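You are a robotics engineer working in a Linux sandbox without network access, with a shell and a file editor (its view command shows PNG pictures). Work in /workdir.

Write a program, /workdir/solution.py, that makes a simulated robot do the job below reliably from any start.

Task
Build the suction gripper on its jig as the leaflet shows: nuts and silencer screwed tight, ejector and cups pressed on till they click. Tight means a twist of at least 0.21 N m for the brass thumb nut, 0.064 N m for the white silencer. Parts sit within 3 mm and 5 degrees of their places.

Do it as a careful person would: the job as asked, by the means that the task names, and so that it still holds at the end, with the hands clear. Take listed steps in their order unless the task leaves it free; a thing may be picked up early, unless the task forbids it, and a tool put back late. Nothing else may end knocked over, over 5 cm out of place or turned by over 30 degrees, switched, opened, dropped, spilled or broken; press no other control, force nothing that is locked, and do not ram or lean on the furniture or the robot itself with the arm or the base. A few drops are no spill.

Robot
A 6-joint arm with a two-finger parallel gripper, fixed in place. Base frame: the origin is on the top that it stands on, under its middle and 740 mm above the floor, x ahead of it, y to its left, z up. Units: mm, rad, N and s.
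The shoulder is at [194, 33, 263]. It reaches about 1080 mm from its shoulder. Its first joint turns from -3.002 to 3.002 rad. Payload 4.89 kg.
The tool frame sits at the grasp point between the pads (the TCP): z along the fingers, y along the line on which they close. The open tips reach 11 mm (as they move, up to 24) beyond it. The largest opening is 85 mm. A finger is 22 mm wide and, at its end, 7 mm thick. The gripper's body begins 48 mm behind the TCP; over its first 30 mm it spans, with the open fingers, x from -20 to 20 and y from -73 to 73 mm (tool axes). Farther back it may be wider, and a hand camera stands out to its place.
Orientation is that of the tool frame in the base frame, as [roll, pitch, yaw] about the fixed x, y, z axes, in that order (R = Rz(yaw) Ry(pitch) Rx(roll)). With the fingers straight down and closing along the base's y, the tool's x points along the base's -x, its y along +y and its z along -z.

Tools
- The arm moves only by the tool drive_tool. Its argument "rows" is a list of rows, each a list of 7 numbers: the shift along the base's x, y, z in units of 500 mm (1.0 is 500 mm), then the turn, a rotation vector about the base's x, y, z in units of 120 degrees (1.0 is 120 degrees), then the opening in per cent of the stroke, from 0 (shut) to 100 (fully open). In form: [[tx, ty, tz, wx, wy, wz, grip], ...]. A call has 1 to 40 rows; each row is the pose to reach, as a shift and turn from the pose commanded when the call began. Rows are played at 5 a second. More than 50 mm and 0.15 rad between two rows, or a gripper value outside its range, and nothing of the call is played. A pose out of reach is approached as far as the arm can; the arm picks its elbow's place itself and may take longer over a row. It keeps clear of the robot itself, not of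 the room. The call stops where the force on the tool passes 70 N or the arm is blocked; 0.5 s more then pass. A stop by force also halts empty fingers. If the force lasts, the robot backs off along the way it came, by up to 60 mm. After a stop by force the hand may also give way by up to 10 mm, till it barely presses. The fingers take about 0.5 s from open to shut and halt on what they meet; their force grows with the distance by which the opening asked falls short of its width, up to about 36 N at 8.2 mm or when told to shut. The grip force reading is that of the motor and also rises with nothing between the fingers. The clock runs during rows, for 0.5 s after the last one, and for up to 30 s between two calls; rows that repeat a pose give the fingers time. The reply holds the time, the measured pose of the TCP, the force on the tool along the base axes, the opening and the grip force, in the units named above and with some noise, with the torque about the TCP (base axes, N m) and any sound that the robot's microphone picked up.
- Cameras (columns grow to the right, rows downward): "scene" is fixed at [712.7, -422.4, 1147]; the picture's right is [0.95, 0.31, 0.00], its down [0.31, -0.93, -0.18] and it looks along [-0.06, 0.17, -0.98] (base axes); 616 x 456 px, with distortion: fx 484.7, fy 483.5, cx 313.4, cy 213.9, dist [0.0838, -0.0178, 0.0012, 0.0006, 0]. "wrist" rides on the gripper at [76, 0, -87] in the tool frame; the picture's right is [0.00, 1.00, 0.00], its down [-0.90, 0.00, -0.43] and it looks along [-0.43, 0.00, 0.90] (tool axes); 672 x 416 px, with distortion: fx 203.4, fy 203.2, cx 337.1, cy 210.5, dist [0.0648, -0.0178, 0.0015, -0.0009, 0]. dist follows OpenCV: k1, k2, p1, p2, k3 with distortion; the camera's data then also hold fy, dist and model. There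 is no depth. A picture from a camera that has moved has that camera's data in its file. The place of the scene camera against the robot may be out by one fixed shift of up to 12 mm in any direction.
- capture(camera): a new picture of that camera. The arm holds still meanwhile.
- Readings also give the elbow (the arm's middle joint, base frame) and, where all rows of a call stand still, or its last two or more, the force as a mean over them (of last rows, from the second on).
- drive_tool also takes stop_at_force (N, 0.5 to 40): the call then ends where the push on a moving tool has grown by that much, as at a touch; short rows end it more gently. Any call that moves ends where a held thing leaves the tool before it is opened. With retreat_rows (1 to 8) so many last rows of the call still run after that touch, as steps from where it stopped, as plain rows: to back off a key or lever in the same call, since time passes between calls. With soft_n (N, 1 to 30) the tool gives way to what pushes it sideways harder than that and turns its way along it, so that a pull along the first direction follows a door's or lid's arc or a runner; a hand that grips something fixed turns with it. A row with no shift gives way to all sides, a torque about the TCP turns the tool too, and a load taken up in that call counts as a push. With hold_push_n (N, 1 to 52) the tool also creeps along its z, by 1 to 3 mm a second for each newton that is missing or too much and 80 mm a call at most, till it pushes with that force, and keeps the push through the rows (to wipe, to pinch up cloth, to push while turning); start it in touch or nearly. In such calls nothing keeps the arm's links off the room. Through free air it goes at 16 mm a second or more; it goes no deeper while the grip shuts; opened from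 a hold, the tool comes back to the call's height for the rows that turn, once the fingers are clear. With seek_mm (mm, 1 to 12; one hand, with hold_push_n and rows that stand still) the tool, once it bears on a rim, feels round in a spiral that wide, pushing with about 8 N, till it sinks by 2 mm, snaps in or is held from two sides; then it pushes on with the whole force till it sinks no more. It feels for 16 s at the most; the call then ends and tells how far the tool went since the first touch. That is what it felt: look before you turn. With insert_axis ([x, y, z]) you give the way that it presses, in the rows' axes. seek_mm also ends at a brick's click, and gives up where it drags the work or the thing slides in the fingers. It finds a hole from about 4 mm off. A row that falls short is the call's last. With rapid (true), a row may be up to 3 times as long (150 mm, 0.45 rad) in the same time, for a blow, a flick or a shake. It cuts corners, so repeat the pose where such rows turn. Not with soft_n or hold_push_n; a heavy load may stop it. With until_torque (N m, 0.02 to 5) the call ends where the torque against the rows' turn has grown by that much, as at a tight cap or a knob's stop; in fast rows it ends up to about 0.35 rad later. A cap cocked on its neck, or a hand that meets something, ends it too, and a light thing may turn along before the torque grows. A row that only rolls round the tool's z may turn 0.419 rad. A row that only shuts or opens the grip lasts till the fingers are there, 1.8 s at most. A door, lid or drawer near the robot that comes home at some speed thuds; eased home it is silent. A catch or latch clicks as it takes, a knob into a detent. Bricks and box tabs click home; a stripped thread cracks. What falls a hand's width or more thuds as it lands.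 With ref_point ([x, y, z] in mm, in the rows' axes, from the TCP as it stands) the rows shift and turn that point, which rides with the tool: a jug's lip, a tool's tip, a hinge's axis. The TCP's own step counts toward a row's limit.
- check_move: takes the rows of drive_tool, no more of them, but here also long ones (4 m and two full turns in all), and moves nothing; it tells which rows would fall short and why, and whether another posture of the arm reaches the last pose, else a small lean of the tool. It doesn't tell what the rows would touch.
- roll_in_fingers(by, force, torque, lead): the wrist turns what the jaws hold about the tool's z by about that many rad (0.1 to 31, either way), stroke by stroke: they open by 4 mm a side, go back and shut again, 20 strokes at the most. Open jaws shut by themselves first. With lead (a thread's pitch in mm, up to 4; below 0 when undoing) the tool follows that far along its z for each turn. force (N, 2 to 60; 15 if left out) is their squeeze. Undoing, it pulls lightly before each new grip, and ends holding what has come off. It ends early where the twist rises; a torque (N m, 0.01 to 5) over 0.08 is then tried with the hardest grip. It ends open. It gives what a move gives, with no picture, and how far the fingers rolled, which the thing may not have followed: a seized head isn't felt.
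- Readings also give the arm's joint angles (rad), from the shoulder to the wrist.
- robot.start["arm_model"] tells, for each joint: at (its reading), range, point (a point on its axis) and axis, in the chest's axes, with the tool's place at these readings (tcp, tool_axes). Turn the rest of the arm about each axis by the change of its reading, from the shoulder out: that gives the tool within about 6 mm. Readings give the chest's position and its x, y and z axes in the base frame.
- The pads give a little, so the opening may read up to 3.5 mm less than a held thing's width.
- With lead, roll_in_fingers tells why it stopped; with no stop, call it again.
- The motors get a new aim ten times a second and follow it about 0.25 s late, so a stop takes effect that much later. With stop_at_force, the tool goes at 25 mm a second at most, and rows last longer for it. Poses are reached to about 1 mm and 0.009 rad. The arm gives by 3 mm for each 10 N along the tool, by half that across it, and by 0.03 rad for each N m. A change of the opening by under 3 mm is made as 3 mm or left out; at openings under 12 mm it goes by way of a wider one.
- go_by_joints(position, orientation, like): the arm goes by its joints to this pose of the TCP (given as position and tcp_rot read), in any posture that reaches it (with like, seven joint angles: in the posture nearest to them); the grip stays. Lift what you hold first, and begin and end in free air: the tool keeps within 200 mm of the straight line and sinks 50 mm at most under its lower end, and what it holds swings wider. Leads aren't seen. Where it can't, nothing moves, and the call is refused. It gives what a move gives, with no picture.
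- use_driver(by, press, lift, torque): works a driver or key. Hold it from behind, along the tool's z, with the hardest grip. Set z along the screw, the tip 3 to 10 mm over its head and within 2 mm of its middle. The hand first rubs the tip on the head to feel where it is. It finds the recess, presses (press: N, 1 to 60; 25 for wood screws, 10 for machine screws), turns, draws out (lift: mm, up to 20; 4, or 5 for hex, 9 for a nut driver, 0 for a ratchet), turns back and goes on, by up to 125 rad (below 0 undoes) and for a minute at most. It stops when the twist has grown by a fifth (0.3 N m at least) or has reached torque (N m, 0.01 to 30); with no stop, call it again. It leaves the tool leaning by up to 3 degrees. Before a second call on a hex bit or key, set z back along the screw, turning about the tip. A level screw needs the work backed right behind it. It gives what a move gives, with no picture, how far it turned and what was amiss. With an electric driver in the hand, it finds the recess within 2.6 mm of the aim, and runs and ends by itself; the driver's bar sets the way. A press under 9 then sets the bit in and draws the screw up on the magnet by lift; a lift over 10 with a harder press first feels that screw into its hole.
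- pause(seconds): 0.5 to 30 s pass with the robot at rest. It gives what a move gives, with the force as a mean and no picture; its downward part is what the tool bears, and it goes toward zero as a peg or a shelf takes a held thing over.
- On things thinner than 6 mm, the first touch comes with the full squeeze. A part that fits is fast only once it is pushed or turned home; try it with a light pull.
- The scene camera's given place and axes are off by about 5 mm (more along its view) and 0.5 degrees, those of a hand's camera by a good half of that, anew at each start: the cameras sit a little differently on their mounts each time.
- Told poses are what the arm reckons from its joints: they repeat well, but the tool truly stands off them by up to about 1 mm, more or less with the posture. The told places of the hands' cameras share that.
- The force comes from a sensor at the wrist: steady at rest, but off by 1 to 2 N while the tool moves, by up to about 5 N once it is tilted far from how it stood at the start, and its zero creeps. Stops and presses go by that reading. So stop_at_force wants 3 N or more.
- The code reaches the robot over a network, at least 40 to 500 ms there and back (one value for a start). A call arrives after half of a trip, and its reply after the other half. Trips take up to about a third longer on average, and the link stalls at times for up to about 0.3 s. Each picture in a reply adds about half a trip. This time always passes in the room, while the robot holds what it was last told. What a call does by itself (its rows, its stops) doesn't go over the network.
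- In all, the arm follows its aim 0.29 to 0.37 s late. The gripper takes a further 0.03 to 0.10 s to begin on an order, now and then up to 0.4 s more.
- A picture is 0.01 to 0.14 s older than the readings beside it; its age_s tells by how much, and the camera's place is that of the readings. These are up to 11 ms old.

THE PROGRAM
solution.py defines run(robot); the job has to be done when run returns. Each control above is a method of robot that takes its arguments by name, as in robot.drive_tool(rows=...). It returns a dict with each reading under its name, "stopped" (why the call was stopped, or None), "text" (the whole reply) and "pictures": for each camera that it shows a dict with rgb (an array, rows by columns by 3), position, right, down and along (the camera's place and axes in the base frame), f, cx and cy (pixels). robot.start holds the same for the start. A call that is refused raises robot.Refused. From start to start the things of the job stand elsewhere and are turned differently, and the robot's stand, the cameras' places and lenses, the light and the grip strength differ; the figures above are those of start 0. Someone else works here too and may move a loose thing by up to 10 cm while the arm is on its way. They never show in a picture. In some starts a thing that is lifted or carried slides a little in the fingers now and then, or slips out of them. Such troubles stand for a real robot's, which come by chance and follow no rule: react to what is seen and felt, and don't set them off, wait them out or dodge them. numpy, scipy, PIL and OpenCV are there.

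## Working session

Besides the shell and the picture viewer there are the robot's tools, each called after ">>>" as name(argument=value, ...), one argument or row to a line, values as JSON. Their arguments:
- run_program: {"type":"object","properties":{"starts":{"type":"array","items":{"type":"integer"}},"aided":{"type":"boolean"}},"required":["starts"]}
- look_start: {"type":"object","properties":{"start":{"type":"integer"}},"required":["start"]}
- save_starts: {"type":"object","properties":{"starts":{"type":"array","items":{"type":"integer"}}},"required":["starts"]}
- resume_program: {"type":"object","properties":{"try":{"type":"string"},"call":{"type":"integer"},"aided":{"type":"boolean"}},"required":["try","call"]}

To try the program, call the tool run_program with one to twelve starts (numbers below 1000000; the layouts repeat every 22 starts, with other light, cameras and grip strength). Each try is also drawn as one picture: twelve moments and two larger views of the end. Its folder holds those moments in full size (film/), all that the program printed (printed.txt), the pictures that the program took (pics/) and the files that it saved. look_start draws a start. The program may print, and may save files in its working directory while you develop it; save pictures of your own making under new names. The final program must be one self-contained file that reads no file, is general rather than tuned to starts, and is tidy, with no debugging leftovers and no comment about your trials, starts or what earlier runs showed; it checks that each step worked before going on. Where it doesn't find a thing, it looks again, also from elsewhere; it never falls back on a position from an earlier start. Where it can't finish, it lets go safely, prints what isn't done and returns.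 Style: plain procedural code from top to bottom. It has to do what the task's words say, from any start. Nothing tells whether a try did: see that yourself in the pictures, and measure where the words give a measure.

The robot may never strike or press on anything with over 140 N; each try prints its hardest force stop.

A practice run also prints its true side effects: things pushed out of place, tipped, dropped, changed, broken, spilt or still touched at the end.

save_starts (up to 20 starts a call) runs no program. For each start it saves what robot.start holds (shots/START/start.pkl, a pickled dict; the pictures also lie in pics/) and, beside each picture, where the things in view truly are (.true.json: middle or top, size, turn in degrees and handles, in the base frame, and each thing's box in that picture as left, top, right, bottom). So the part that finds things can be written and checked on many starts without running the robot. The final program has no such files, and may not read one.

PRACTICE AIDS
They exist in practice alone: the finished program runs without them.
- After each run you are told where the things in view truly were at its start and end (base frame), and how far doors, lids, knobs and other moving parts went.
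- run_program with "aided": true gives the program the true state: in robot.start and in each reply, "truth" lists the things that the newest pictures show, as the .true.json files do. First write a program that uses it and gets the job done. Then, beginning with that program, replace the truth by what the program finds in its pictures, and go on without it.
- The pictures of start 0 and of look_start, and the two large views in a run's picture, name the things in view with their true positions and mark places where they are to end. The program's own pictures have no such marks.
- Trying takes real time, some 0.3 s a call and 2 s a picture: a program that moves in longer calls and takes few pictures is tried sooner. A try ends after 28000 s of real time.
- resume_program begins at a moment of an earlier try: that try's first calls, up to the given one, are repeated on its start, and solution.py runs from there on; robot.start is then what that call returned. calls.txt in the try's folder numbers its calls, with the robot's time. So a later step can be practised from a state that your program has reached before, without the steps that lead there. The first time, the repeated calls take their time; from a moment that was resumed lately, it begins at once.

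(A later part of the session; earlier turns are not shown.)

>>> run_program(
  starts=[142,143,145,147,148,149,150,151,152,153,154,155],
  aided=false,
)

```text
start 142: the program ran to its end; ended at 1530 s after 859 calls; force stops 0; side effects: none; picture: runs/042_start142/film.png
truly, at the start (base frame, mm): gripper spine middle [351.0, -221.0, 20.0], turned 4.0 degrees; black cup rail middle [425.0, 31.0, 23.0], turned -14.0 degrees; yellow buffer sleeve middle [444.0, -163.0, 10.0], turned -82.0 degrees; yellow buffer sleeve middle [726.0, -243.0, 11.0], turned -69.0 degrees; black cup rail middle [338.0, -5.0, 23.0], turned 5.0 degrees; yellow buffer sleeve middle [1085.0, -124.0, 10.0], turned 97.0 degrees; yellow buffer sleeve middle [948.0, -4.0, 19.0], turned 147.0 degrees; brass thumb nut middle [743.0, 84.0, 8.0], turned 163.0 degrees; blue suction cup middle [806.0, -250.0, 17.0], turned -165.0 degrees; blue suction cup middle [978.0, -91.0, 25.0], turned 95.0 degrees; brass thumb nut middle [629.0, -209.0, 8.0], turned 169.0 degrees; blue suction cup middle [956.0, 114.0, 17.0], turned 42.0 degrees; blue suction cup middle [913.0, -245.0, 17.0], turned 19.0 degrees; red vacuum ejector middle [235.0, -69.0, 13.0], turned -26.0 degrees; white silencer middle [690.0, -98.0, 21.0], turned -150.0 degrees; leaflet middle [604.0, 268.0, 133.0], turned 0.0 degrees
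truly, at the end (base frame, mm): gripper spine middle [600.0, -60.0, 60.0], turned 180.0 degrees; black cup rail middle [504.0, -60.0, 79.0], turned -1.0 degrees; yellow buffer sleeve middle [504.0, -140.0, 81.0], turned -121.0 degrees; yellow buffer sleeve middle [694.0, -141.0, 81.0], turned -69.0 degrees; black cup rail middle [694.0, -61.0, 79.0], turned 0.0 degrees; yellow buffer sleeve middle [695.0, 20.0, 81.0], turned -75.0 degrees; yellow buffer sleeve middle [505.0, 20.0, 81.0], turned 146.0 degrees; brass thumb nut middle [505.0, -59.0, 78.0], turned 117.0 degrees; blue suction cup middle [695.0, 19.0, 109.0], turned -149.0 degrees; blue suction cup middle [506.0, 20.0, 109.0], turned 93.0 degrees; brass thumb nut middle [695.0, -60.0, 78.0], turned 154.0 degrees; blue suction cup middle [503.0, -140.0, 109.0], turned 15.0 degrees; blue suction cup middle [694.0, -141.0, 109.0], turned 20.0 degrees; red vacuum ejector middle [600.0, -60.0, 69.0], turned 0.0 degrees; white silencer middle [600.0, -60.0, 91.0], turned -25.0 degrees; leaflet middle [604.0, 268.0, 133.0], turned 0.0 degrees
The gripper is built.

start 143: the program ran to its end; ended at 2213 s after 1268 calls; force stops 0; side effects: none; picture: runs/042_start143/film.png
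truly, at the start (base frame, mm): gripper spine middle [395.0, -554.0, 20.0], turned 169.0 degrees; black cup rail middle [299.0, -235.0, 23.0], turned -168.0 degrees; yellow buffer sleeve middle [882.0, -475.0, 19.0], turned -155.0 degrees; yellow buffer sleeve middle [780.0, -303.0, 19.0], turned 92.0 degrees; black cup rail middle [200.0, -324.0, 23.0], turned -2.0 degrees; yellow buffer sleeve middle [569.0, -509.0, 11.0], turned 154.0 degrees; yellow buffer sleeve middle [834.0, -437.0, 19.0], turned 10.0 degrees; brass thumb nut middle [431.0, -303.0, 18.0], turned -37.0 degrees; blue suction cup middle [894.0, -157.0, 17.0], turned -2.0 degrees; blue suction cup middle [787.0, -531.0, 17.0], turned -78.0 degrees; brass thumb nut middle [440.0, -405.0, 18.0], turned -115.0 degrees; blue suction cup middle [700.0, -413.0, 25.0], turned 133.0 degrees; blue suction cup middle [680.0, -237.0, 17.0], turned 150.0 degrees; red vacuum ejector middle [92.0, -354.0, 13.0], turned -4.0 degrees; white silencer middle [582.0, -415.0, 21.0], turned -144.0 degrees
truly, at the end (base frame, mm): gripper spine middle [500.0, -360.0, 60.0], turned 180.0 degrees; black cup rail middle [405.0, -359.0, 79.0], turned 180.0 degrees; yellow buffer sleeve middle [594.0, -280.0, 81.0], turned -169.0 degrees; yellow buffer sleeve middle [405.0, -440.0, 81.0], turned 66.0 degrees; black cup rail middle [594.0, -360.0, 79.0], turned 0.0 degrees; yellow buffer sleeve middle [594.0, -440.0, 81.0], turned 153.0 degrees; yellow buffer sleeve middle [404.0, -279.0, 81.0], turned 0.0 degrees; brass thumb nut middle [405.0, -359.0, 78.0], turned -91.0 degrees; blue suction cup middle [894.0, -157.0, 17.0], turned -2.0 degrees; blue suction cup middle [787.0, -531.0, 17.0], turned -78.0 degrees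; brass thumb nut middle [595.0, -361.0, 78.0], turned -139.0 degrees; blue suction cup middle [589.0, -541.0, 17.0], turned 108.0 degrees; blue suction cup middle [680.0, -237.0, 17.0], turned 150.0 degrees; red vacuum ejector middle [500.0, -360.0, 69.0], turned -1.0 degrees; white silencer middle [500.0, -360.0, 91.0], turned 33.0 degrees; parts board middle [805.0, -400.0, 10.0], turned 0.0 degrees
Trying again: the fingers met something above the ejector.
Trying again: the cup has slid in the fingers.
Trying again: the cup has slid in the fingers.
Trying again: the cup has slid in the fingers.
Trying again: the cup has slid in the fingers.
Trying again: the cup has slid in the fingers.
Trying again: the cup has slid in the fingers.
Trying again: the cup has slid in the fingers.
Trying again: the cup has slid in the fingers.
Trying again: the cup has slid in the fingers.
Trying again: the cup has slid in the fingers.
Trying again: the cup has slid in the fingers.
Trying again: the cup has slid in the fingers.
Giving up: the cup has slid in the fingers.
Not fitted: 4 x cup.

start 145: the program ran to its end; ended at 1393 s after 881 calls; force stops 0; side effects: none; picture: runs/042_start145/film.png
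truly, at the start (base frame, mm): gripper spine middle [381.0, -267.0, 20.0], turned -17.0 degrees; black cup rail middle [456.0, -51.0, 23.0], turned -2.0 degrees; yellow buffer sleeve middle [614.0, -319.0, 11.0], turned -19.0 degrees; yellow buffer sleeve middle [723.0, -70.0, 21.0], turned -116.0 degrees; black cup rail middle [366.0, -70.0, 23.0], turned 171.0 degrees; yellow buffer sleeve middle [928.0, -304.0, 11.0], turned -177.0 degrees; yellow buffer sleeve middle [723.0, -154.0, 21.0], turned 28.0 degrees; brass thumb nut middle [869.0, -306.0, 8.0], turned 84.0 degrees; blue suction cup middle [826.0, -105.0, 25.0], turned 128.0 degrees; blue suction cup middle [703.0, -295.0, 17.0], turned 136.0 degrees; brass thumb nut middle [1077.0, -216.0, 16.0], turned -98.0 degrees; blue suction cup middle [934.0, -4.0, 17.0], turned -31.0 degrees; blue suction cup middle [818.0, 39.0, 17.0], turned 41.0 degrees; red vacuum ejector middle [277.0, -115.0, 13.0], turned -14.0 degrees; white silencer middle [1101.0, -132.0, 12.0], turned 80.0 degrees
truly, at the end (base frame, mm): gripper spine middle [650.0, -110.0, 60.0], turned 0.0 degrees; black cup rail middle [555.0, -110.0, 79.0], turned 0.0 degrees; yellow buffer sleeve middle [555.0, -29.0, 81.0], turned -5.0 degrees; yellow buffer sleeve middle [745.0, -191.0, 81.0], turned -100.0 degrees; black cup rail middle [745.0, -111.0, 79.0], turned 180.0 degrees; yellow buffer sleeve middle [745.0, -31.0, 81.0], turned -160.0 degrees; yellow buffer sleeve middle [554.0, -190.0, 81.0], turned 27.0 degrees; brass thumb nut middle [555.0, -109.0, 78.0], turned 47.0 degrees; blue suction cup middle [554.0, -190.0, 109.0], turned 113.0 degrees; blue suction cup middle [555.0, -30.0, 109.0], turned 150.0 degrees; brass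 thumb nut middle [745.0, -111.0, 78.0], turned -154.0 degrees; blue suction cup middle [745.0, -31.0, 109.0], turned -29.0 degrees; blue suction cup middle [744.0, -191.0, 109.0], turned 27.0 degrees; red vacuum ejector middle [650.0, -110.0, 69.0], turned 0.0 degrees; white silencer middle [650.0, -110.0, 91.0], turned -10.0 degrees; leaflet middle [666.0, 221.0, 133.0], turned -2.0 degrees
The gripper is built.

start 147: the program ran to its end; ended at 2206 s after 1195 calls; force stops 0; side effects: none; picture: runs/042_start147/film.png
truly, at the start (base frame, mm): gripper spine middle [334.0, 150.0, 20.0], turned 34.0 degrees; black cup rail middle [139.0, 339.0, 23.0], turned 49.0 degrees; yellow buffer sleeve middle [311.0, 425.0, 21.0], turned -73.0 degrees; yellow buffer sleeve middle [679.0, 473.0, 11.0], turned 56.0 degrees; black cup rail middle [125.0, 241.0, 23.0], turned 42.0 degrees; yellow buffer sleeve middle [547.0, 638.0, 19.0], turned -10.0 degrees; yellow buffer sleeve middle [552.0, 775.0, 11.0], turned -87.0 degrees; brass thumb nut middle [453.0, 689.0, 8.0], turned 14.0 degrees; blue suction cup middle [834.0, 632.0, 17.0], turned -121.0 degrees; blue suction cup middle [404.0, 518.0, 27.0], turned -99.0 degrees; brass thumb nut middle [530.0, 587.0, 16.0], turned 81.0 degrees; blue suction cup middle [750.0, 544.0, 17.0], turned 75.0 degrees; blue suction cup middle [330.0, 603.0, 17.0], turned 142.0 degrees; red vacuum ejector middle [40.0, 177.0, 13.0], turned 41.0 degrees; white silencer middle [598.0, 592.0, 19.0], turned 35.0 degrees; leaflet middle [185.0, 714.0, 133.0], turned 43.0 degrees
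truly, at the end (base frame, mm): gripper spine middle [361.0, 417.0, 60.0], turned 45.0 degrees; black cup rail middle [294.0, 350.0, 79.0], turned 45.0 degrees; yellow buffer sleeve middle [371.0, 541.0, 81.0], turned -66.0 degrees; yellow buffer sleeve middle [484.0, 429.0, 81.0], turned 57.0 degrees; black cup rail middle [427.0, 485.0, 79.0], turned 45.0 degrees; yellow buffer sleeve middle [351.0, 294.0, 81.0], turned -116.0 degrees; brass thumb nut middle [428.0, 485.0, 78.0], turned -23.0 degrees; blue suction cup middle [484.0, 429.0, 109.0], turned -102.0 degrees; blue suction cup middle [351.0, 294.0, 109.0], turned -128.0 degrees; brass thumb nut middle [294.0, 350.0, 78.0], turned 56.0 degrees; blue suction cup middle [371.0, 541.0, 109.0], turned 89.0 degrees; blue suction cup middle [237.0, 406.0, 109.0], turned 136.0 degrees; red vacuum ejector middle [361.0, 417.0, 69.0], turned 46.0 degrees; white silencer middle [361.0, 417.0, 91.0], turned 98.0 degrees; leaflet middle [185.0, 714.0, 133.0], turned 43.0 degrees
Trying again: the silencer has left the fingers.
Trying again: the nut has left the fingers.
Trying again: the nut has left the fingers.
Trying again: the ejector has left the fingers.
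The gripper is built.

start 148: the program ran to its end; ended at 2721 s after 1600 calls; force stops 0; side effects: none; picture: runs/042_start148/film.png
truly, at the start (base frame, mm): gripper spine middle [204.0, -496.0, 20.0], turned 5.0 degrees; black cup rail middle [253.0, -301.0, 23.0], turned -175.0 degrees; yellow buffer sleeve middle [306.0, -342.0, 10.0], turned -100.0 degrees; yellow buffer sleeve middle [480.0, -273.0, 21.0], turned 159.0 degrees; black cup rail middle [179.0, -237.0, 23.0], turned 5.0 degrees; yellow buffer sleeve middle [568.0, -487.0, 11.0], turned -86.0 degrees; yellow buffer sleeve middle [944.0, -266.0, 11.0], turned -50.0 degrees; brass thumb nut middle [701.0, -174.0, 8.0], turned -86.0 degrees; blue suction cup middle [454.0, -386.0, 27.0], turned -76.0 degrees; blue suction cup middle [452.0, -179.0, 17.0], turned 113.0 degrees; brass thumb nut middle [773.0, -331.0, 16.0], turned 80.0 degrees; blue suction cup middle [618.0, -172.0, 17.0], turned 92.0 degrees; blue suction cup middle [1002.0, -377.0, 17.0], turned 106.0 degrees; red vacuum ejector middle [96.0, -280.0, 13.0], turned 4.0 degrees; white silencer middle [772.0, -255.0, 19.0], turned -133.0 degrees; leaflet middle [456.0, -21.0, 133.0], turned 4.0 degrees
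truly, at the end (base frame, mm): gripper spine middle [450.0, -310.0, 60.0], turned 0.0 degrees; black cup rail middle [355.0, -310.0, 79.0], turned -180.0 degrees; yellow buffer sleeve middle [544.0, -230.0, 81.0], turned 161.0 degrees; yellow buffer sleeve middle [356.0, -390.0, 81.0], turned 129.0 degrees; black cup rail middle [545.0, -310.0, 79.0], turned 0.0 degrees; yellow buffer sleeve middle [355.0, -231.0, 81.0], turned -87.0 degrees; yellow buffer sleeve middle [545.0, -390.0, 81.0], turned -79.0 degrees; brass thumb nut middle [545.0, -310.0, 78.0], turned -130.0 degrees; blue suction cup middle [355.0, -230.0, 109.0], turned -76.0 degrees; blue suction cup middle [233.0, -113.0, 16.0], turned 30.0 degrees; brass thumb nut middle [355.0, -310.0, 78.0], turned 19.0 degrees; blue suction cup middle [546.0, -390.0, 109.0], turned 77.0 degrees; blue suction cup middle [356.0, -390.0, 109.0], turned 62.0 degrees; red vacuum ejector middle [450.0, -310.0, 69.0], turned 0.0 degrees; white silencer middle [450.0, -310.0, 91.0], turned -111.0 degrees; leaflet middle [455.0, -21.0, 133.0], turned 4.0 degrees
Trying again: the cup has slid in the fingers.
Trying again: the cup has slid in the fingers.
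Trying again: the cup has slid in the fingers.
Trying again: the cup has slid in the fingers.
Trying again: the cup has slid in the fingers.
Trying again: the cup has slid in the fingers.
Trying again: the cup has slid in the fingers.
Trying again: the cup has slid in the fingers.
Trying again: the cup has slid in the fingers.
Trying again: the cup has slid in the fingers.
Trying again: the cup has slid in the fingers.
Trying again: the cup has slid in the fingers.
Giving up: the cup has slid in the fingers.
Not fitted: 1 x cup.

start 149: the program ran to its end; ended at 1433 s after 811 calls; force stops 0; side effects: none; picture: runs/042_start149/film.png
truly, at the start (base frame, mm): gripper spine middle [305.0, -301.0, 20.0], turned -8.0 degrees; black cup rail middle [361.0, -100.0, 23.0], turned 6.0 degrees; yellow buffer sleeve middle [741.0, -359.0, 11.0], turned -132.0 degrees; yellow buffer sleeve middle [875.0, -357.0, 11.0], turned -160.0 degrees; black cup rail middle [276.0, -138.0, 23.0], turned -2.0 degrees; yellow buffer sleeve middle [725.0, -99.0, 19.0], turned 29.0 degrees; yellow buffer sleeve middle [867.0, -245.0, 19.0], turned 74.0 degrees; brass thumb nut middle [1023.0, -124.0, 8.0], turned 39.0 degrees; blue suction cup middle [480.0, -311.0, 17.0], turned 109.0 degrees; blue suction cup middle [648.0, -279.0, 17.0], turned -15.0 degrees; brass thumb nut middle [857.0, -180.0, 16.0], turned 17.0 degrees; blue suction cup middle [764.0, -40.0, 17.0], turned -114.0 degrees; blue suction cup middle [833.0, -60.0, 17.0], turned -12.0 degrees; red vacuum ejector middle [181.0, -65.0, 13.0], turned 6.0 degrees; white silencer middle [653.0, -349.0, 11.0], turned 92.0 degrees
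truly, at the end (base frame, mm): gripper spine middle [550.0, -160.0, 60.0], turned -180.0 degrees; black cup rail middle [455.0, -160.0, 79.0], turned 0.0 degrees; yellow buffer sleeve middle [455.0, -240.0, 81.0], turned -145.0 degrees; yellow buffer sleeve middle [644.0, -81.0, 81.0], turned -146.0 degrees; black cup rail middle [644.0, -160.0, 79.0], turned 0.0 degrees; yellow buffer sleeve middle [644.0, -240.0, 81.0], turned 14.0 degrees; yellow buffer sleeve middle [454.0, -81.0, 81.0], turned 75.0 degrees; brass thumb nut middle [455.0, -160.0, 78.0], turned -22.0 degrees; blue suction cup middle [645.0, -240.0, 109.0], turned 125.0 degrees; blue suction cup middle [455.0, -80.0, 109.0], turned -32.0 degrees; brass thumb nut middle [645.0, -160.0, 78.0], turned -21.0 degrees; blue suction cup middle [455.0, -240.0, 109.0], turned -142.0 degrees; blue suction cup middle [644.0, -80.0, 109.0], turned -12.0 degrees; red vacuum ejector middle [550.0, -160.0, 69.0], turned -180.0 degrees; white silencer middle [550.0, -160.0, 91.0], turned 23.0 degrees; leaflet middle [656.0, 136.0, 133.0], turned 8.0 degrees
The gripper is built.

start 150: the program ran to its end; ended at 2410 s after 1413 calls; force stops 0; side effects: none; picture: runs/042_start150/film.png
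truly, at the start (base frame, mm): gripper spine middle [253.0, -233.0, 20.0], turned 9.0 degrees; black cup rail middle [375.0, -53.0, 23.0], turned -6.0 degrees; yellow buffer sleeve middle [899.0, -272.0, 11.0], turned 132.0 degrees; yellow buffer sleeve middle [688.0, -7.0, 11.0], turned 21.0 degrees; black cup rail middle [579.0, -237.0, 23.0], turned 92.0 degrees; yellow buffer sleeve middle [961.0, -268.0, 11.0], turned -98.0 degrees; yellow buffer sleeve middle [772.0, -265.0, 11.0], turned -2.0 degrees; brass thumb nut middle [812.0, 107.0, 8.0], turned -154.0 degrees; blue suction cup middle [900.0, -108.0, 25.0], turned 34.0 degrees; blue suction cup middle [749.0, 82.0, 17.0], turned 167.0 degrees; brass thumb nut middle [720.0, -269.0, 8.0], turned -155.0 degrees; blue suction cup middle [695.0, -153.0, 17.0], turned 45.0 degrees; blue suction cup middle [858.0, -275.0, 17.0], turned -167.0 degrees; red vacuum ejector middle [307.0, -116.0, 13.0], turned -91.0 degrees; white silencer middle [979.0, -190.0, 19.0], turned -15.0 degrees; leaflet middle [478.0, 194.0, 133.0], turned -6.0 degrees
truly, at the end (base frame, mm): gripper spine middle [550.0, -60.0, 60.0], turned -180.0 degrees; black cup rail middle [455.0, -60.0, 79.0], turned 0.0 degrees; yellow buffer sleeve middle [455.0, -140.0, 81.0], turned -26.0 degrees; black cup rail middle [645.0, -60.0, 79.0], turned -180.0 degrees; yellow buffer sleeve middle [645.0, 20.0, 81.0], turned -83.0 degrees; yellow buffer sleeve middle [455.0, 20.0, 81.0], turned 14.0 degrees; brass thumb nut middle [645.0, -60.0, 78.0], turned 157.0 degrees; blue suction cup middle [645.0, 20.0, 109.0], turned 38.0 degrees; blue suction cup middle [645.0, -140.0, 109.0], turned 138.0 degrees; brass thumb nut middle [455.0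, -60.0, 78.0], turned 151.0 degrees; blue suction cup middle [371.0, -239.0, 17.0], turned -169.0 degrees; blue suction cup middle [881.0, 89.0, 17.0], turned -79.0 degrees; red vacuum ejector middle [550.0, -60.0, 69.0], turned 0.0 degrees; white silencer middle [550.0, -60.0, 91.0], turned -166.0 degrees
Trying again: the cup has slid in the fingers.
Trying again: the cup has slid in the fingers.
Trying again: the cup has slid in the fingers.
Trying again: the cup has slid in the fingers.
Trying again: the cup has slid in the fingers.
Trying again: the cup has slid in the fingers.
Trying again: the cup has slid in the fingers.
Trying again: the cup has slid in the fingers.
Trying again: the cup has slid in the fingers.
Trying again: the cup has slid in the fingers.
Trying again: the cup has slid in the fingers.
Trying again: the cup has slid in the fingers.
Giving up: the cup has slid in the fingers.
Not fitted: 2 x cup.

start 151: the program ran to its end; ended at 2110 s after 1278 calls; force stops 0; side effects: none; picture: runs/042_start151/film.png
truly, at the start (base frame, mm): gripper spine middle [502.0, -158.0, 20.0], turned 59.0 degrees; black cup rail middle [432.0, 97.0, 23.0], turned -135.0 degrees; yellow buffer sleeve middle [794.0, 126.0, 11.0], turned -126.0 degrees; yellow buffer sleeve middle [669.0, 50.0, 10.0], turned -137.0 degrees; black cup rail middle [417.0, 6.0, 23.0], turned 57.0 degrees; yellow buffer sleeve middle [856.0, 139.0, 11.0], turned -28.0 degrees; yellow buffer sleeve middle [764.0, 187.0, 21.0], turned 95.0 degrees; brass thumb nut middle [688.0, 186.0, 18.0], turned 3.0 degrees; blue suction cup middle [969.0, 540.0, 17.0], turned 83.0 degrees; blue suction cup middle [566.0, 194.0, 27.0], turned -57.0 degrees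; brass thumb nut middle [760.0, 552.0, 8.0], turned 119.0 degrees; blue suction cup middle [938.0, 357.0, 25.0], turned 30.0 degrees; blue suction cup middle [915.0, 219.0, 17.0], turned -157.0 degrees; red vacuum ejector middle [324.0, -104.0, 13.0], turned 52.0 degrees; white silencer middle [762.0, 44.0, 11.0], turned -101.0 degrees; leaflet middle [313.0, 330.0, 133.0], turned 39.0 degrees
truly, at the end (base frame, mm): gripper spine middle [608.0, 169.0, 60.0], turned 45.0 degrees; black cup rail middle [540.0, 103.0, 79.0], turned -135.0 degrees; yellow buffer sleeve middle [484.0, 160.0, 81.0], turned -127.0 degrees; yellow buffer sleeve middle [619.0, 293.0, 81.0], turned -99.0 degrees; black cup rail middle [675.0, 236.0, 79.0], turned 45.0 degrees; brass thumb nut middle [675.0, 236.0, 78.0], turned -25.0 degrees; blue suction cup middle [596.0, 46.0, 109.0], turned 23.0 degrees; blue suction cup middle [619.0, 293.0, 109.0], turned -46.0 degrees; brass thumb nut middle [540.0, 103.0, 78.0], turned 55.0 degrees; blue suction cup middle [484.0, 160.0, 109.0], turned 45.0 degrees; blue suction cup middle [732.0, 179.0, 109.0], turned -156.0 degrees; red vacuum ejector middle [608.0, 169.0, 69.0], turned 44.0 degrees; white silencer middle [608.0, 169.0, 91.0], turned -56.0 degrees; leaflet middle [313.0, 332.0, 133.0], turned 39.0 degrees
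Trying again: the fingers did not close on the nut.
Trying again: the ejector has left the fingers.
Trying again: the ejector has left the fingers.
The gripper is built.

start 152: the program ran to its end; ended at 1651 s after 993 calls; force stops 0; side effects: none; picture: runs/042_start152/film.png
truly, at the start (base frame, mm): gripper spine middle [412.0, -296.0, 20.0], turned 51.0 degrees; black cup rail middle [368.0, -44.0, 23.0], turned -133.0 degrees; yellow buffer sleeve middle [641.0, 369.0, 11.0], turned -36.0 degrees; yellow buffer sleeve middle [985.0, 336.0, 11.0], turned -142.0 degrees; black cup rail middle [291.0, -152.0, 23.0], turned 24.0 degrees; yellow buffer sleeve middle [756.0, 133.0, 19.0], turned 113.0 degrees; yellow buffer sleeve middle [791.0, 318.0, 19.0], turned 139.0 degrees; brass thumb nut middle [577.0, -146.0, 8.0], turned -78.0 degrees; blue suction cup middle [782.0, 1.0, 17.0], turned -62.0 degrees; blue suction cup middle [616.0, -54.0, 17.0], turned -62.0 degrees; brass thumb nut middle [900.0, 130.0, 8.0], turned 150.0 degrees; blue suction cup middle [530.0, 96.0, 27.0], turned -97.0 degrees; blue suction cup middle [711.0, 215.0, 25.0], turned -105.0 degrees; red vacuum ejector middle [490.0, -311.0, 13.0], turned 47.0 degrees; white silencer middle [848.0, 31.0, 11.0], turned -80.0 degrees; leaflet middle [352.0, 299.0, 133.0], turned 47.0 degrees
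truly, at the end (base frame, mm): gripper spine middle [537.0, 28.0, 60.0], turned 45.0 degrees; black cup rail middle [605.0, 95.0, 79.0], turned -135.0 degrees; yellow buffer sleeve middle [548.0, 151.0, 81.0], turned -51.0 degrees; yellow buffer sleeve middle [527.0, -96.0, 81.0], turned 157.0 degrees; black cup rail middle [470.0, -39.0, 79.0], turned 45.0 degrees; yellow buffer sleeve middle [414.0, 17.0, 81.0], turned 98.0 degrees; brass thumb nut middle [604.0, 95.0, 78.0], turned -77.0 degrees; blue suction cup middle [527.0, -96.0, 109.0], turned -77.0 degrees; blue suction cup middle [661.0, 38.0, 109.0], turned -91.0 degrees; brass thumb nut middle [470.0, -39.0, 78.0], turned 89.0 degrees; blue suction cup middle [414.0, 17.0, 109.0], turned -110.0 degrees; blue suction cup middle [548.0, 151.0, 109.0], turned -105.0 degrees; red vacuum ejector middle [537.0, 28.0, 69.0], turned 45.0 degrees; white silencer middle [537.0, 28.0, 91.0], turned 55.0 degrees; leaflet middle [351.0, 299.0, 133.0], turned 48.0 degrees; parts board middle [780.0, 225.0, 10.0], turned 44.0 degrees
The gripper is built.

start 153: the program ran to its end; ended at 1466 s after 860 calls; force stops 0; side effects: none; picture: runs/042_start153/film.png
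truly, at the start (base frame, mm): gripper spine middle [396.0, -129.0, 20.0], turned 161.0 degrees; black cup rail middle [418.0, 117.0, 23.0], turned -9.0 degrees; yellow buffer sleeve middle [614.0, -134.0, 11.0], turned -13.0 degrees; yellow buffer sleeve middle [1076.0, 147.0, 11.0], turned -8.0 degrees; black cup rail middle [319.0, 185.0, 23.0], turned -22.0 degrees; yellow buffer sleeve middle [786.0, -154.0, 11.0], turned 27.0 degrees; yellow buffer sleeve middle [838.0, -14.0, 19.0], turned -16.0 degrees; brass thumb nut middle [820.0, 159.0, 8.0], turned 143.0 degrees; blue suction cup middle [538.0, -1.0, 27.0], turned -126.0 degrees; blue suction cup middle [615.0, 86.0, 27.0], turned -86.0 degrees; brass thumb nut middle [718.0, -158.0, 8.0], turned 136.0 degrees; blue suction cup middle [1014.0, -106.0, 25.0], turned -108.0 degrees; blue suction cup middle [951.0, 18.0, 25.0], turned -132.0 degrees; red vacuum ejector middle [186.0, 106.0, 13.0], turned 29.0 degrees; white silencer middle [760.0, -30.0, 11.0], turned -170.0 degrees; leaflet middle [692.0, 315.0, 133.0], turned -7.0 degrees
truly, at the end (base frame, mm): gripper spine middle [600.0, 40.0, 60.0], turned 180.0 degrees; black cup rail middle [695.0, 39.0, 79.0], turned -1.0 degrees; yellow buffer sleeve middle [505.0, -41.0, 81.0], turned -13.0 degrees; yellow buffer sleeve middle [693.0, -41.0, 81.0], turned 37.0 degrees; black cup rail middle [505.0, 40.0, 79.0], turned 0.0 degrees; yellow buffer sleeve middle [695.0, 118.0, 81.0], turned 42.0 degrees; yellow buffer sleeve middle [505.0, 119.0, 81.0], turned 0.0 degrees; brass thumb nut middle [695.0, 39.0, 78.0], turned 93.0 degrees; blue suction cup middle [696.0, 119.0, 109.0], turned -108.0 degrees; blue suction cup middle [505.0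, 120.0, 109.0], turned -92.0 degrees; brass thumb nut middle [505.0, 40.0, 78.0], turned 119.0 degrees; blue suction cup middle [504.0, -40.0, 109.0], turned -109.0 degrees; blue suction cup middle [694.0, -41.0, 109.0], turned -147.0 degrees; red vacuum ejector middle [600.0, 40.0, 69.0], turned -1.0 degrees; white silencer middle [600.0, 40.0, 91.0], turned -32.0 degrees; leaflet middle [692.0, 315.0, 133.0], turned -7.0 degrees
The gripper is built.

start 154: the program ran to its end; ended at 1565 s after 873 calls; force stops 0; side effects: none; picture: runs/042_start154/film.png
truly, at the start (base frame, mm): gripper spine middle [269.0, -267.0, 20.0], turned 6.0 degrees; black cup rail middle [411.0, -86.0, 23.0], turned 155.0 degrees; yellow buffer sleeve middle [903.0, -221.0, 19.0], turned 70.0 degrees; yellow buffer sleeve middle [1065.0, -18.0, 11.0], turned 21.0 degrees; black cup rail middle [311.0, -90.0, 23.0], turned 4.0 degrees; yellow buffer sleeve middle [789.0, -69.0, 19.0], turned -149.0 degrees; yellow buffer sleeve middle [874.0, -284.0, 11.0], turned 61.0 degrees; brass thumb nut middle [706.0, 6.0, 10.0], turned -165.0 degrees; blue suction cup middle [528.0, 35.0, 17.0], turned 173.0 degrees; blue suction cup middle [934.0, 45.0, 17.0], turned 80.0 degrees; brass thumb nut middle [814.0, 26.0, 8.0], turned 91.0 degrees; blue suction cup middle [830.0, -143.0, 25.0], turned 153.0 degrees; blue suction cup middle [688.0, -287.0, 17.0], turned 25.0 degrees; red vacuum ejector middle [197.0, -116.0, 13.0], turned 25.0 degrees; white silencer middle [857.0, -7.0, 11.0], turned 122.0 degrees
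truly, at the end (base frame, mm): gripper spine middle [600.0, -110.0, 60.0], turned 180.0 degrees; black cup rail middle [505.0, -109.0, 79.0], turned 180.0 degrees; yellow buffer sleeve middle [695.0, -189.0, 81.0], turned -9.0 degrees; black cup rail middle [695.0, -109.0, 79.0], turned 0.0 degrees; yellow buffer sleeve middle [506.0, -30.0, 81.0], turned -149.0 degrees; yellow buffer sleeve middle [695.0, -30.0, 81.0], turned 84.0 degrees; brass thumb nut middle [505.0, -110.0, 78.0], turned 70.0 degrees; blue suction cup middle [695.0, -29.0, 109.0], turned 169.0 degrees; blue suction cup middle [505.0, -189.0, 109.0], turned 49.0 degrees; brass thumb nut middle [695.0, -110.0, 78.0], turned 44.0 degrees; blue suction cup middle [695.0, -189.0, 109.0], turned 140.0 degrees; blue suction cup middle [505.0, -29.0, 109.0], turned 39.0 degrees; red vacuum ejector middle [600.0, -110.0, 69.0], turned 180.0 degrees; white silencer middle [600.0, -110.0, 91.0], turned 79.0 degrees; leaflet middle [623.0, 176.0, 133.0], turned 0.0 degrees
Trying again: the fingers met something above the sleeve.
Trying again: the fingers met something above the sleeve.
The gripper is built.

start 155: the program ran to its end; ended at 1016 s after 913 calls; force stops 0; side effects: none; picture: runs/042_start155/film.png
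truly, at the start (base frame, mm): gripper spine middle [258.0, -500.0, 20.0], turned -179.0 degrees; black cup rail middle [339.0, -270.0, 23.0], turned -43.0 degrees; yellow buffer sleeve middle [483.0, -402.0, 21.0], turned -8.0 degrees; yellow buffer sleeve middle [451.0, -203.0, 11.0], turned 21.0 degrees; black cup rail middle [198.0, -290.0, 23.0], turned -5.0 degrees; yellow buffer sleeve middle [993.0, -466.0, 11.0], turned 135.0 degrees; yellow buffer sleeve middle [685.0, -234.0, 11.0], turned 65.0 degrees; brass thumb nut middle [419.0, -401.0, 18.0], turned 118.0 degrees; blue suction cup middle [678.0, -299.0, 25.0], turned -34.0 degrees; blue suction cup middle [849.0, -225.0, 17.0], turned -77.0 degrees; brass thumb nut middle [784.0, -554.0, 8.0], turned -131.0 degrees; blue suction cup middle [989.0, -287.0, 17.0], turned 144.0 degrees; blue suction cup middle [780.0, -385.0, 25.0], turned -32.0 degrees; red vacuum ejector middle [479.0, -561.0, 13.0], turned 3.0 degrees; white silencer middle [768.0, -253.0, 11.0], turned -29.0 degrees; leaflet middle [472.0, -41.0, 133.0], turned -5.0 degrees
truly, at the end (base frame, mm): gripper spine middle [500.0, -360.0, 60.0], turned -180.0 degrees; black cup rail middle [352.0, -398.0, 23.0], turned 2.0 degrees; yellow buffer sleeve middle [451.0, -203.0, 11.0], turned 21.0 degrees; black cup rail middle [405.0, -361.0, 79.0], turned -1.0 degrees; yellow buffer sleeve middle [589.0, -540.0, 11.0], turned 106.0 degrees; yellow buffer sleeve middle [685.0, -234.0, 11.0], turned 65.0 degrees; brass thumb nut middle [242.0, -89.0, 8.0], turned 153.0 degrees; blue suction cup middle [678.0, -299.0, 25.0], turned -34.0 degrees; blue suction cup middle [849.0, -225.0, 17.0], turned -77.0 degrees; brass thumb nut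 middle [784.0, -554.0, 8.0], turned -131.0 degrees; blue suction cup middle [949.0, -209.0, 17.0], turned 144.0 degrees; blue suction cup middle [780.0, -385.0, 25.0], turned -32.0 degrees; red vacuum ejector middle [479.0, -561.0, 13.0], turned 3.0 degrees; white silencer middle [770.0, -210.0, 17.0], turned -86.0 degrees; leaflet middle [472.0, -39.0, 133.0], turned -5.0 degrees
Trying again: the nut has left the fingers.
Trying again: the rail has left the fingers.
Trying again: there is no room to move the rail.
Trying again: there is no room to move the rail.
Trying again: there is no room to move the rail.
Trying again: there is no room to move the rail.
Trying again: there is no room to move the rail.
Trying again: there is no room to move the rail.
Trying again: there is no room to move the rail.
Trying again: there is no room to move the rail.
Trying again: there is no room to move the rail.
Trying again: there is no room to move the rail.
Trying again: there is no room to move the rail.
Giving up: there is no room to move the rail.
Not fitted: 1 x rail, 2 x nut, 1 x ejector, 1 x silencer, 4 x sleeve, 4 x cup.
```

```bash
cd /workdir && for s in 143 148 150; do echo == $s; grep -n "picked w\|in_hand moved\|!!\|== mount cup\|pick cup" runs/042_start$s/log.txt | awk '/== mount cup/{f=1} f' | head -24 | cut -c1-170; done
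```

```text
== 143
603:== mount cup call 683 t1459.2 real 1526
611:  pick cup[ 700 -413   24] T0 0.76=0.86*0.74  tool [ 700.1 -413.2   44.4] y-135.0 ax[ 0. -0. -1.] open 52
622:  picked w26.0 in_hand [ 0.6 -0.  38. ] y-134.5 ax[-0.01  0.   -1.  ]
627:  in_hand moved [-0.5  0.1 -0. ] [ 0. -0. -0.] 
628:!! Trying again: the cup has slid in the fingers.
633:  in_hand moved [ 0.   0.1 -0. ] [ 0. -0. -0.] 
655:  pick cup[ 589 -541   16] T0 0.79=0.87*0.78  tool [ 589.4 -540.7   36.5] y-150.0 ax[-0.  0. -1.] open 52
663:  picked w25.6 in_hand [-0.3  0.  38.1] y-149.8 ax[ 0.01 -0.   -1.  ]
668:  in_hand moved [ 0.   0.1 -1.2] [ 0. -0.  0.] 
669:!! Trying again: the cup has slid in the fingers.
674:  in_hand moved [-0.1  0.1 -0. ] [ 0. -0.  0.] 
696:  pick cup[ 590 -541   16] T0 0.77=0.87*0.74  tool [ 589.7 -540.8   36.4] y-150.0 ax[-0.  0. -1.] open 52
704:  picked w26.0 in_hand [-0.3 -0.  38.3] y-150.6 ax[-0.  0. -1.]
709:  in_hand moved [ 0.   0.1 -1.8] [-0. -0. -0.] 
710:!! Trying again: the cup has slid in the fingers.
715:  in_hand moved [ 0.5  0.1 -0. ] [ 0. -0. -0.] 
739:  pick cup[ 590 -540   16] T0 0.79=0.87*0.77  tool [ 590.2 -540.4   36.4] y-150.0 ax[-0.  0. -1.] open 52
748:  picked w25.6 in_hand [-0.2 -0.  38. ] y-150.4 ax[ 0.  0. -1.]
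753:  in_hand moved [ 0.   0.1 -1.9] [ 0. -0. -0.] 
754:!! Trying again: the cup has slid in the fingers.
759:  in_hand moved [ 0.   0.2 -0. ] [ 0. -0.  0.] 
781:  pick cup[ 590 -540   16] T0 0.79=0.87*0.77  tool [ 589.7 -540.3   36.4] y-150.0 ax[-0.  0. -1.] open 52
792:  picked w25.6 in_hand [ 0.9  0.  38.2] y-150.6 ax[ 0. -0. -1.]
797:  in_hand moved [ 0.   0.1 -1.9] [ 0. -0.  0.] 
== 148
732:== mount cup call 866 t1745.8 real 1941
740:  pick cup[ 959 -190   17] T0 0.80=0.88*0.77  tool [ 959.2 -189.6   36.5] y-120.0 ax[-0.  0. -1.] open 52
748:  picked w25.1 in_hand [-0.6  0.  37.9] y-118.6 ax[ 0. -0. -1.]
753:  in_hand moved [-0.6 -0.  -0. ] [-0.  0. -0.] 
767:== mount cup call 900 t1799.5 real 1979
775:  pick cup[ 450 -491   16] T0 0.78=0.89*0.73  tool [ 449.8 -490.9   36.4] y105.0 ax[ 0.  0. -1.] open 52
786:  picked w25.1 in_hand [-0. -0. 38.] y104.9 ax[-0.  0. -1.]
791:  in_hand moved [-0.5  0.  -0. ] [-0. -0.  0.] 
804:== mount cup call 936 t1849.7 real 2013
812:  pick cup[ 619 -172   16] T0 0.77=0.89*0.71  tool [ 618.7 -172.5   36.4] y-120.0 ax[-0.  0. -1.] open 52
823:  picked w25.8 in_hand [-0.1  0.  37.9] y-119.6 ax[-0. -0. -1.]
828:  in_hand moved [-0.4  0.  -0. ] [-0. -0.  0.] 
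842:== mount cup call 975 t1906.4 real 2059
850:  pick cup[ 453 -180   16] T0 0.78=0.89*0.73  tool [ 452.9 -180.3   36.5] y110.0 ax[-0. -0. -1.] open 52
861:  picked w25.1 in_hand [ 1.   0.  38.3] y111.6 ax[-0. -0. -1.]
866:  in_hand moved [ 0.  -0.1 -1.8] [-0.  -0.1  0. ] 
867:!! Trying again: the cup has slid in the fingers.
872:  in_hand moved [-0. -0. -0.] [ 0. -0.  0.] 
894:  pick cup[ 480 -101   16] T0 0.73=0.89*0.65  tool [ 480.4 -101.3   36.3] y135.0 ax[ 0.  0. -1.] open 52
902:  picked w25.1 in_hand [ 0.8 -0.  38.7] y136.0 ax[-0.  0. -1.]
907:  in_hand moved [ 0.   0.  -1.4] [-0. -0.  0.] 
908:!! Trying again: the cup has slid in the fingers.
913:  in_hand moved [-0. -0. -0.] [-0.  0.  0.] 
935:  pick cup[ 480 -101   16] T0 0.75=0.89*0.68  tool [ 480.4 -101.    36.5] y135.0 ax[ 0.  0. -1.] open 52
== 150
658:== mount cup call 760 t1595.7 real 1969
666:  pick cup[750  81  16] T0 0.78=0.87*0.76  tool [749.9  81.3  36.4] y-115.0 ax[ 0. -0. -1.] open 52
674:  picked w26.7 in_hand [-0.3 -0.  38.5] y-113.6 ax[ 0.  0. -1.]
679:  in_hand moved [-0.2  0.  -0. ] [ 0. -0.  0.] 
693:== mount cup call 794 t1647.3 real 2008
701:  pick cup[ 900 -108   25] T0 0.76=0.86*0.74  tool [ 900.4 -108.3   44.5] y120.0 ax[ 0.  0. -1.] open 52
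709:  picked w26.5 in_hand [-0.2  0.  37.4] y120.4 ax[ 0. -0. -1.]
714:  in_hand moved [-0.4 -0.  -0. ] [-0. -0. -0.] 
728:== mount cup call 828 t1697.9 real 2060
736:  pick cup[ 430 -242   17] T0 0.76=0.86*0.74  tool [ 430.5 -241.9   36.6] y5.0 ax[-0.  0. -1.] open 52
745:  picked w26.7 in_hand [ 0. -0. 37.] y5.6 ax[-0.  0. -1.]
750:  in_hand moved [-1.1  0.1 -0. ] [-0.  0.  0.] 
751:!! Trying again: the cup has slid in the fingers.
756:  in_hand moved [ 0.1  0.1 -0. ] [ 0. -0. -0.] 
781:  pick cup[ 371 -240   16] T0 0.75=0.88*0.70  tool [ 371.1 -240.5   36.4] y-120.0 ax[-0.  0. -1.] open 52
790:  picked w27.2 in_hand [-0.4 -0.  38.1] y-119.3 ax[-0.  0. -1.]
795:  in_hand moved [ 0.   0.  -1.6] [ 0. -0. -0.] 
796:!! Trying again: the cup has slid in the fingers.
801:  in_hand moved [ 0.1 -0.  -0. ] [ 0. -0. -0.] 
823:  pick cup[ 371 -241   16] T0 0.74=0.87*0.69  tool [ 371.  -240.8   36.4] y-135.0 ax[-0.  0. -1.] open 52
833:  picked w26.7 in_hand [-0.2 -0.  38.2] y-134.4 ax[ 0.  0. -1.]
838:  in_hand moved [ 0.   0.1 -1.9] [ 0. -0.  0.] 
839:!! Trying again: the cup has slid in the fingers.
844:  in_hand moved [ 0.1 -0.1 -0. ] [-0. -0. -0.] 
```

```bash
cd /workdir && sed -n '611,640p;655,676p' runs/042_start143/log.txt | cut -c1-170; echo; sed -n '812,830p;850,868p' runs/042_start148/log.txt | cut -c1-170
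```

```text
  pick cup[ 700 -413   24] T0 0.76=0.86*0.74  tool [ 700.1 -413.2   44.4] y-135.0 ax[ 0. -0. -1.] open 52
      #698 drive 3  t1477.3 p[699.8, -413.4, 94.1] F[0.0, 0.3, -0.1] w52.0/0.1
      #699 drive 1  t1478.4 p[699.8, -413.5, 94.2] F[-0.1, 0.2, 0.3] w52.0/0.1
      #700 capture
  colour cup 0.86 [ 699.8 -413.6    7.9] y-0.7 ax[-0.  0.  1.] 
      #701 drive 1  t1480.4 p[699.2, -413.5, 64.6] F[0.3, 0.3, -0.2] w52.0/0.1
      #702 drive 1  t1481.6 p[700.2, -412.9, 64.3] F[-0.4, 0.1, 0.0] w52.0/0.1
      #703 drive 1  t1482.9 p[699.4, -414.2, 64.4] F[0.3, 0.7, -0.2] w52.0/0.1
      #704 drive 1  t1484.1 p[700.3, -412.8, 64.3] F[0.4, 0.5, 0.0] w52.0/0.1
      #705 drive 4 [6] t1485.9 p[700.3, -413.1, 44.2] F[0.1, 0.8, 0.2] w52.0/0.1
      #706 drive 3  t1488.3 p[699.9, -413.2, 45.9] F[0.0, 0.6, 2.6] w26.0/28.6
  picked w26.0 in_hand [ 0.6 -0.  38. ] y-134.5 ax[-0.01  0.   -1.  ]
      #707 drive 3  t1489.8 p[699.7, -413.1, 94.5] F[-0.1, 1.2, -0.3] w26.0/28.8
      #709 drive 5  t1493.0 p[593.4, -440.3, 168.9] F[-0.1, -0.1, -0.1] w38.0/36.2
      #710 drive 1  t1494.2 p[593.4, -440.3, 168.9] F[0.0, 0.3, 0.1] w38.4/36.2
      #711 capture
  in_hand moved [-0.5  0.1 -0. ] [ 0. -0. -0.] 
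!! Trying again: the cup has slid in the fingers.
      #712 drive 5  t1496.8 p[594.4, -440.3, 219.1] F[-0.5, 0.2, -0.3] w38.4/36.4
      #715 drive 6  t1500.2 p[589.4, -541.0, 87.9] F[0.3, 0.8, 0.1] w38.4/35.9
      #716 drive 1  t1501.3 p[589.6, -540.8, 87.8] F[0.5, 0.8, 0.1] w38.4/36.3
      #717 capture
  in_hand moved [ 0.   0.1 -0. ] [ 0. -0. -0.] 
      #718 drive 1  t1503.1 p[589.6, -540.8, 87.8] F[0.1, 0.8, 0.0] w38.4/35.4
      #719 drive 9 [5] t1505.9 p[589.9, -540.7, 46.1] F[-0.1, 0.3, -0.2] w38.4/36.0
      #720 drive 10 [3.5] t1508.6 p[589.9, -540.7, 36.6] F[0.5, 0.8, 0.8] w38.4/35.9 stopped in row 9: FORCE
  let go cup [ 590.  -540.6   -1.4] y-15.5 ax[-0. -0.  1.] tool ax [ 0.01  0.   -1.  ]
      #721 drive 3  t1510.5 p[589.9, -540.8, 36.6] F[0.4, 0.7, 0.5] w50.0/0.1
      #722 drive 4  t1512.3 p[589.8, -540.3, 86.3] F[0.2, 0.7, -0.7] w50.0/0.0
      #726 drive 6  t1516.3 p[589.1, -443.6, 192.7] F[-0.5, -0.2, -0.5] w84.8/0.2
  pick cup[ 589 -541   16] T0 0.79=0.87*0.78  tool [ 589.4 -540.7   36.5] y-150.0 ax[-0.  0. -1.] open 52
      #749 drive 3  t1542.6 p[588.6, -540.6, 86.5] F[0.0, 0.3, -0.3] w52.0/0.0
      #750 drive 1  t1543.9 p[588.5, -540.6, 86.7] F[0.0, 0.1, -0.2] w52.0/0.1
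      #751 capture
  colour cup 0.86 [ 589.6 -540.8   -0.1] y0.0 ax[-0. -0.  1.] 
      #752 drive 1  t1545.8 p[589.6, -540.8, 56.7] F[0.0, 0.4, 0.2] w52.0/0.1
      #753 drive 4 [6] t1547.6 p[589.3, -540.6, 36.7] F[0.0, 0.0, -0.1] w52.0/0.2
      #754 drive 3  t1550.0 p[589.4, -540.7, 38.0] F[-0.7, 0.8, 4.8] w25.6/34.1
  picked w25.6 in_hand [-0.3  0.  38.1] y-149.8 ax[ 0.01 -0.   -1.  ]
      #755 drive 3  t1551.6 p[589.0, -540.6, 86.4] F[-0.4, 0.4, -0.4] w25.6/34.1
      #757 drive 5  t1554.8 p[593.6, -440.5, 169.4] F[0.3, 0.1, -0.1] w38.0/35.9
      #758 drive 1  t1556.0 p[593.5, -440.7, 169.1] F[0.1, 0.0, -0.5] w38.4/35.9
      #759 capture
  in_hand moved [ 0.   0.1 -1.2] [ 0. -0.  0.] 
!! Trying again: the cup has slid in the fingers.
      #760 drive 5  t1558.6 p[593.6, -440.7, 219.4] F[0.3, -0.2, -1.1] w38.4/35.6
      #763 drive 6  t1562.1 p[589.4, -540.5, 86.8] F[0.2, 0.6, 0.2] w38.4/35.6
      #764 drive 1  t1563.3 p[589.5, -540.4, 86.7] F[0.0, 0.4, 0.3] w38.4/35.7
      #765 capture
  in_hand moved [-0.1  0.1 -0. ] [ 0. -0.  0.] 
      #766 drive 1  t1565.1 p[589.5, -540.4, 86.7] F[0.2, 0.4, 0.3] w38.4/36.3
      #767 drive 9 [5] t1567.9 p[589.9, -540.7, 45.0] F[0.0, 0.4, 0.3] w38.4/36.0

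  pick cup[ 619 -172   16] T0 0.77=0.89*0.71  tool [ 618.7 -172.5   36.4] y-120.0 ax[-0.  0. -1.] open 52
      #953 drive 3  t1868.2 p[619.0, -172.2, 86.3] F[-0.5, 0.5, -0.1] w52.4/0.2
      #954 drive 1  t1869.5 p[619.0, -172.2, 86.4] F[-0.6, 0.5, -0.1] w52.4/0.0
      #955 capture
  colour cup 0.88 [ 618.6 -172.5   -0.1] y-0.6 ax[ 0. -0.  1.] 
      #956 drive 1  t1871.4 p[618.5, -171.9, 56.2] F[-0.4, 1.3, 0.0] w52.4/0.0
      #957 drive 1  t1872.5 p[619.3, -172.4, 56.2] F[-0.5, 0.9, 0.0] w52.4/0.1
      #958 drive 1  t1873.7 p[618.8, -173.1, 56.3] F[-0.4, 1.0, -0.2] w52.4/0.1
      #959 drive 1  t1875.0 p[617.9, -172.3, 56.1] F[-0.3, 0.7, 0.2] w52.4/0.0
      #960 drive 4 [6] t1876.7 p[618.2, -172.3, 36.2] F[-0.8, 0.3, 0.1] w52.4/0.0
      #961 drive 3  t1878.5 p[618.2, -172.5, 37.8] F[-1.0, 0.8, 3.8] w25.8/40.4
  picked w25.8 in_hand [-0.1  0.  37.9] y-119.6 ax[-0. -0. -1.]
      #962 drive 3  t1880.1 p[618.0, -172.2, 86.4] F[-0.4, 0.8, -0.4] w25.8/40.9
      #964 drive 9  t1883.6 p[543.0, -391.5, 168.5] F[-0.3, 1.1, -0.6] w25.8/40.7
      #965 drive 1  t1884.8 p[543.1, -391.3, 168.4] F[-0.4, 1.0, -0.4] w25.8/40.5
      #966 capture
  in_hand moved [-0.4  0.  -0. ] [-0. -0.  0.] 
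  feel cup [ 542.7 -392.4  129.9] y-135.6 ax[ 0.  0. -1.]
      #967 drive 1 [6] t1887.3 p[538.7, -387.5, 146.2] F[-0.2, 0.6, -0.3] w38.4/41.0
  pick cup[ 453 -180   16] T0 0.78=0.89*0.73  tool [ 452.9 -180.3   36.5] y110.0 ax[-0. -0. -1.] open 52
      #990 drive 8  t1924.7 p[453.5, -180.9, 86.0] F[-0.4, 0.7, 0.0] w52.4/0.1
      #991 drive 1  t1925.9 p[453.5, -180.9, 86.0] F[-0.5, 0.8, -0.2] w52.4/0.1
      #992 capture
  colour cup 0.87 [ 452.4 -179.9   -0.1] y-1.6 ax[0. 0. 1.] 
      #993 drive 1  t1927.9 p[452.9, -180.2, 56.1] F[-0.8, 0.8, 0.1] w52.4/0.1
      #994 drive 1  t1929.1 p[452.9, -180.3, 56.3] F[-0.7, 0.9, 0.0] w52.4/0.0
      #995 drive 1  t1930.3 p[452.0, -179.4, 56.5] F[-0.8, 1.1, 0.0] w52.4/0.0
      #996 drive 1  t1931.5 p[452.0, -179.4, 56.5] F[-1.1, 1.0, 0.0] w52.4/0.0
      #997 drive 4 [6] t1933.3 p[452.4, -180.5, 36.4] F[-0.1, 1.1, -0.3] w52.4/0.1
      #998 drive 3  t1935.7 p[452.5, -180.9, 38.2] F[-0.8, 0.8, 3.2] w25.1/38.5
  picked w25.1 in_hand [ 1.   0.  38.3] y111.6 ax[-0. -0. -1.]
      #999 drive 3  t1937.2 p[452.3, -180.4, 87.0] F[-1.2, 1.2, -0.9] w25.1/38.2
      #1001 drive 6  t1940.7 p[546.8, -233.3, 169.4] F[-0.9, 1.0, -0.4] w38.0/40.9
      #1002 drive 1  t1941.8 p[546.8, -233.3, 169.5] F[-1.0, 0.9, -0.4] w38.4/40.6
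      #1003 capture
  in_hand moved [ 0.  -0.1 -1.8] [-0.  -0.1  0. ] 
!! Trying again: the cup has slid in the fingers.
      #1004 drive 5  t1944.4 p[546.4, -232.9, 219.2] F[-0.8, 0.9, -0.8] w38.4/40.9
```

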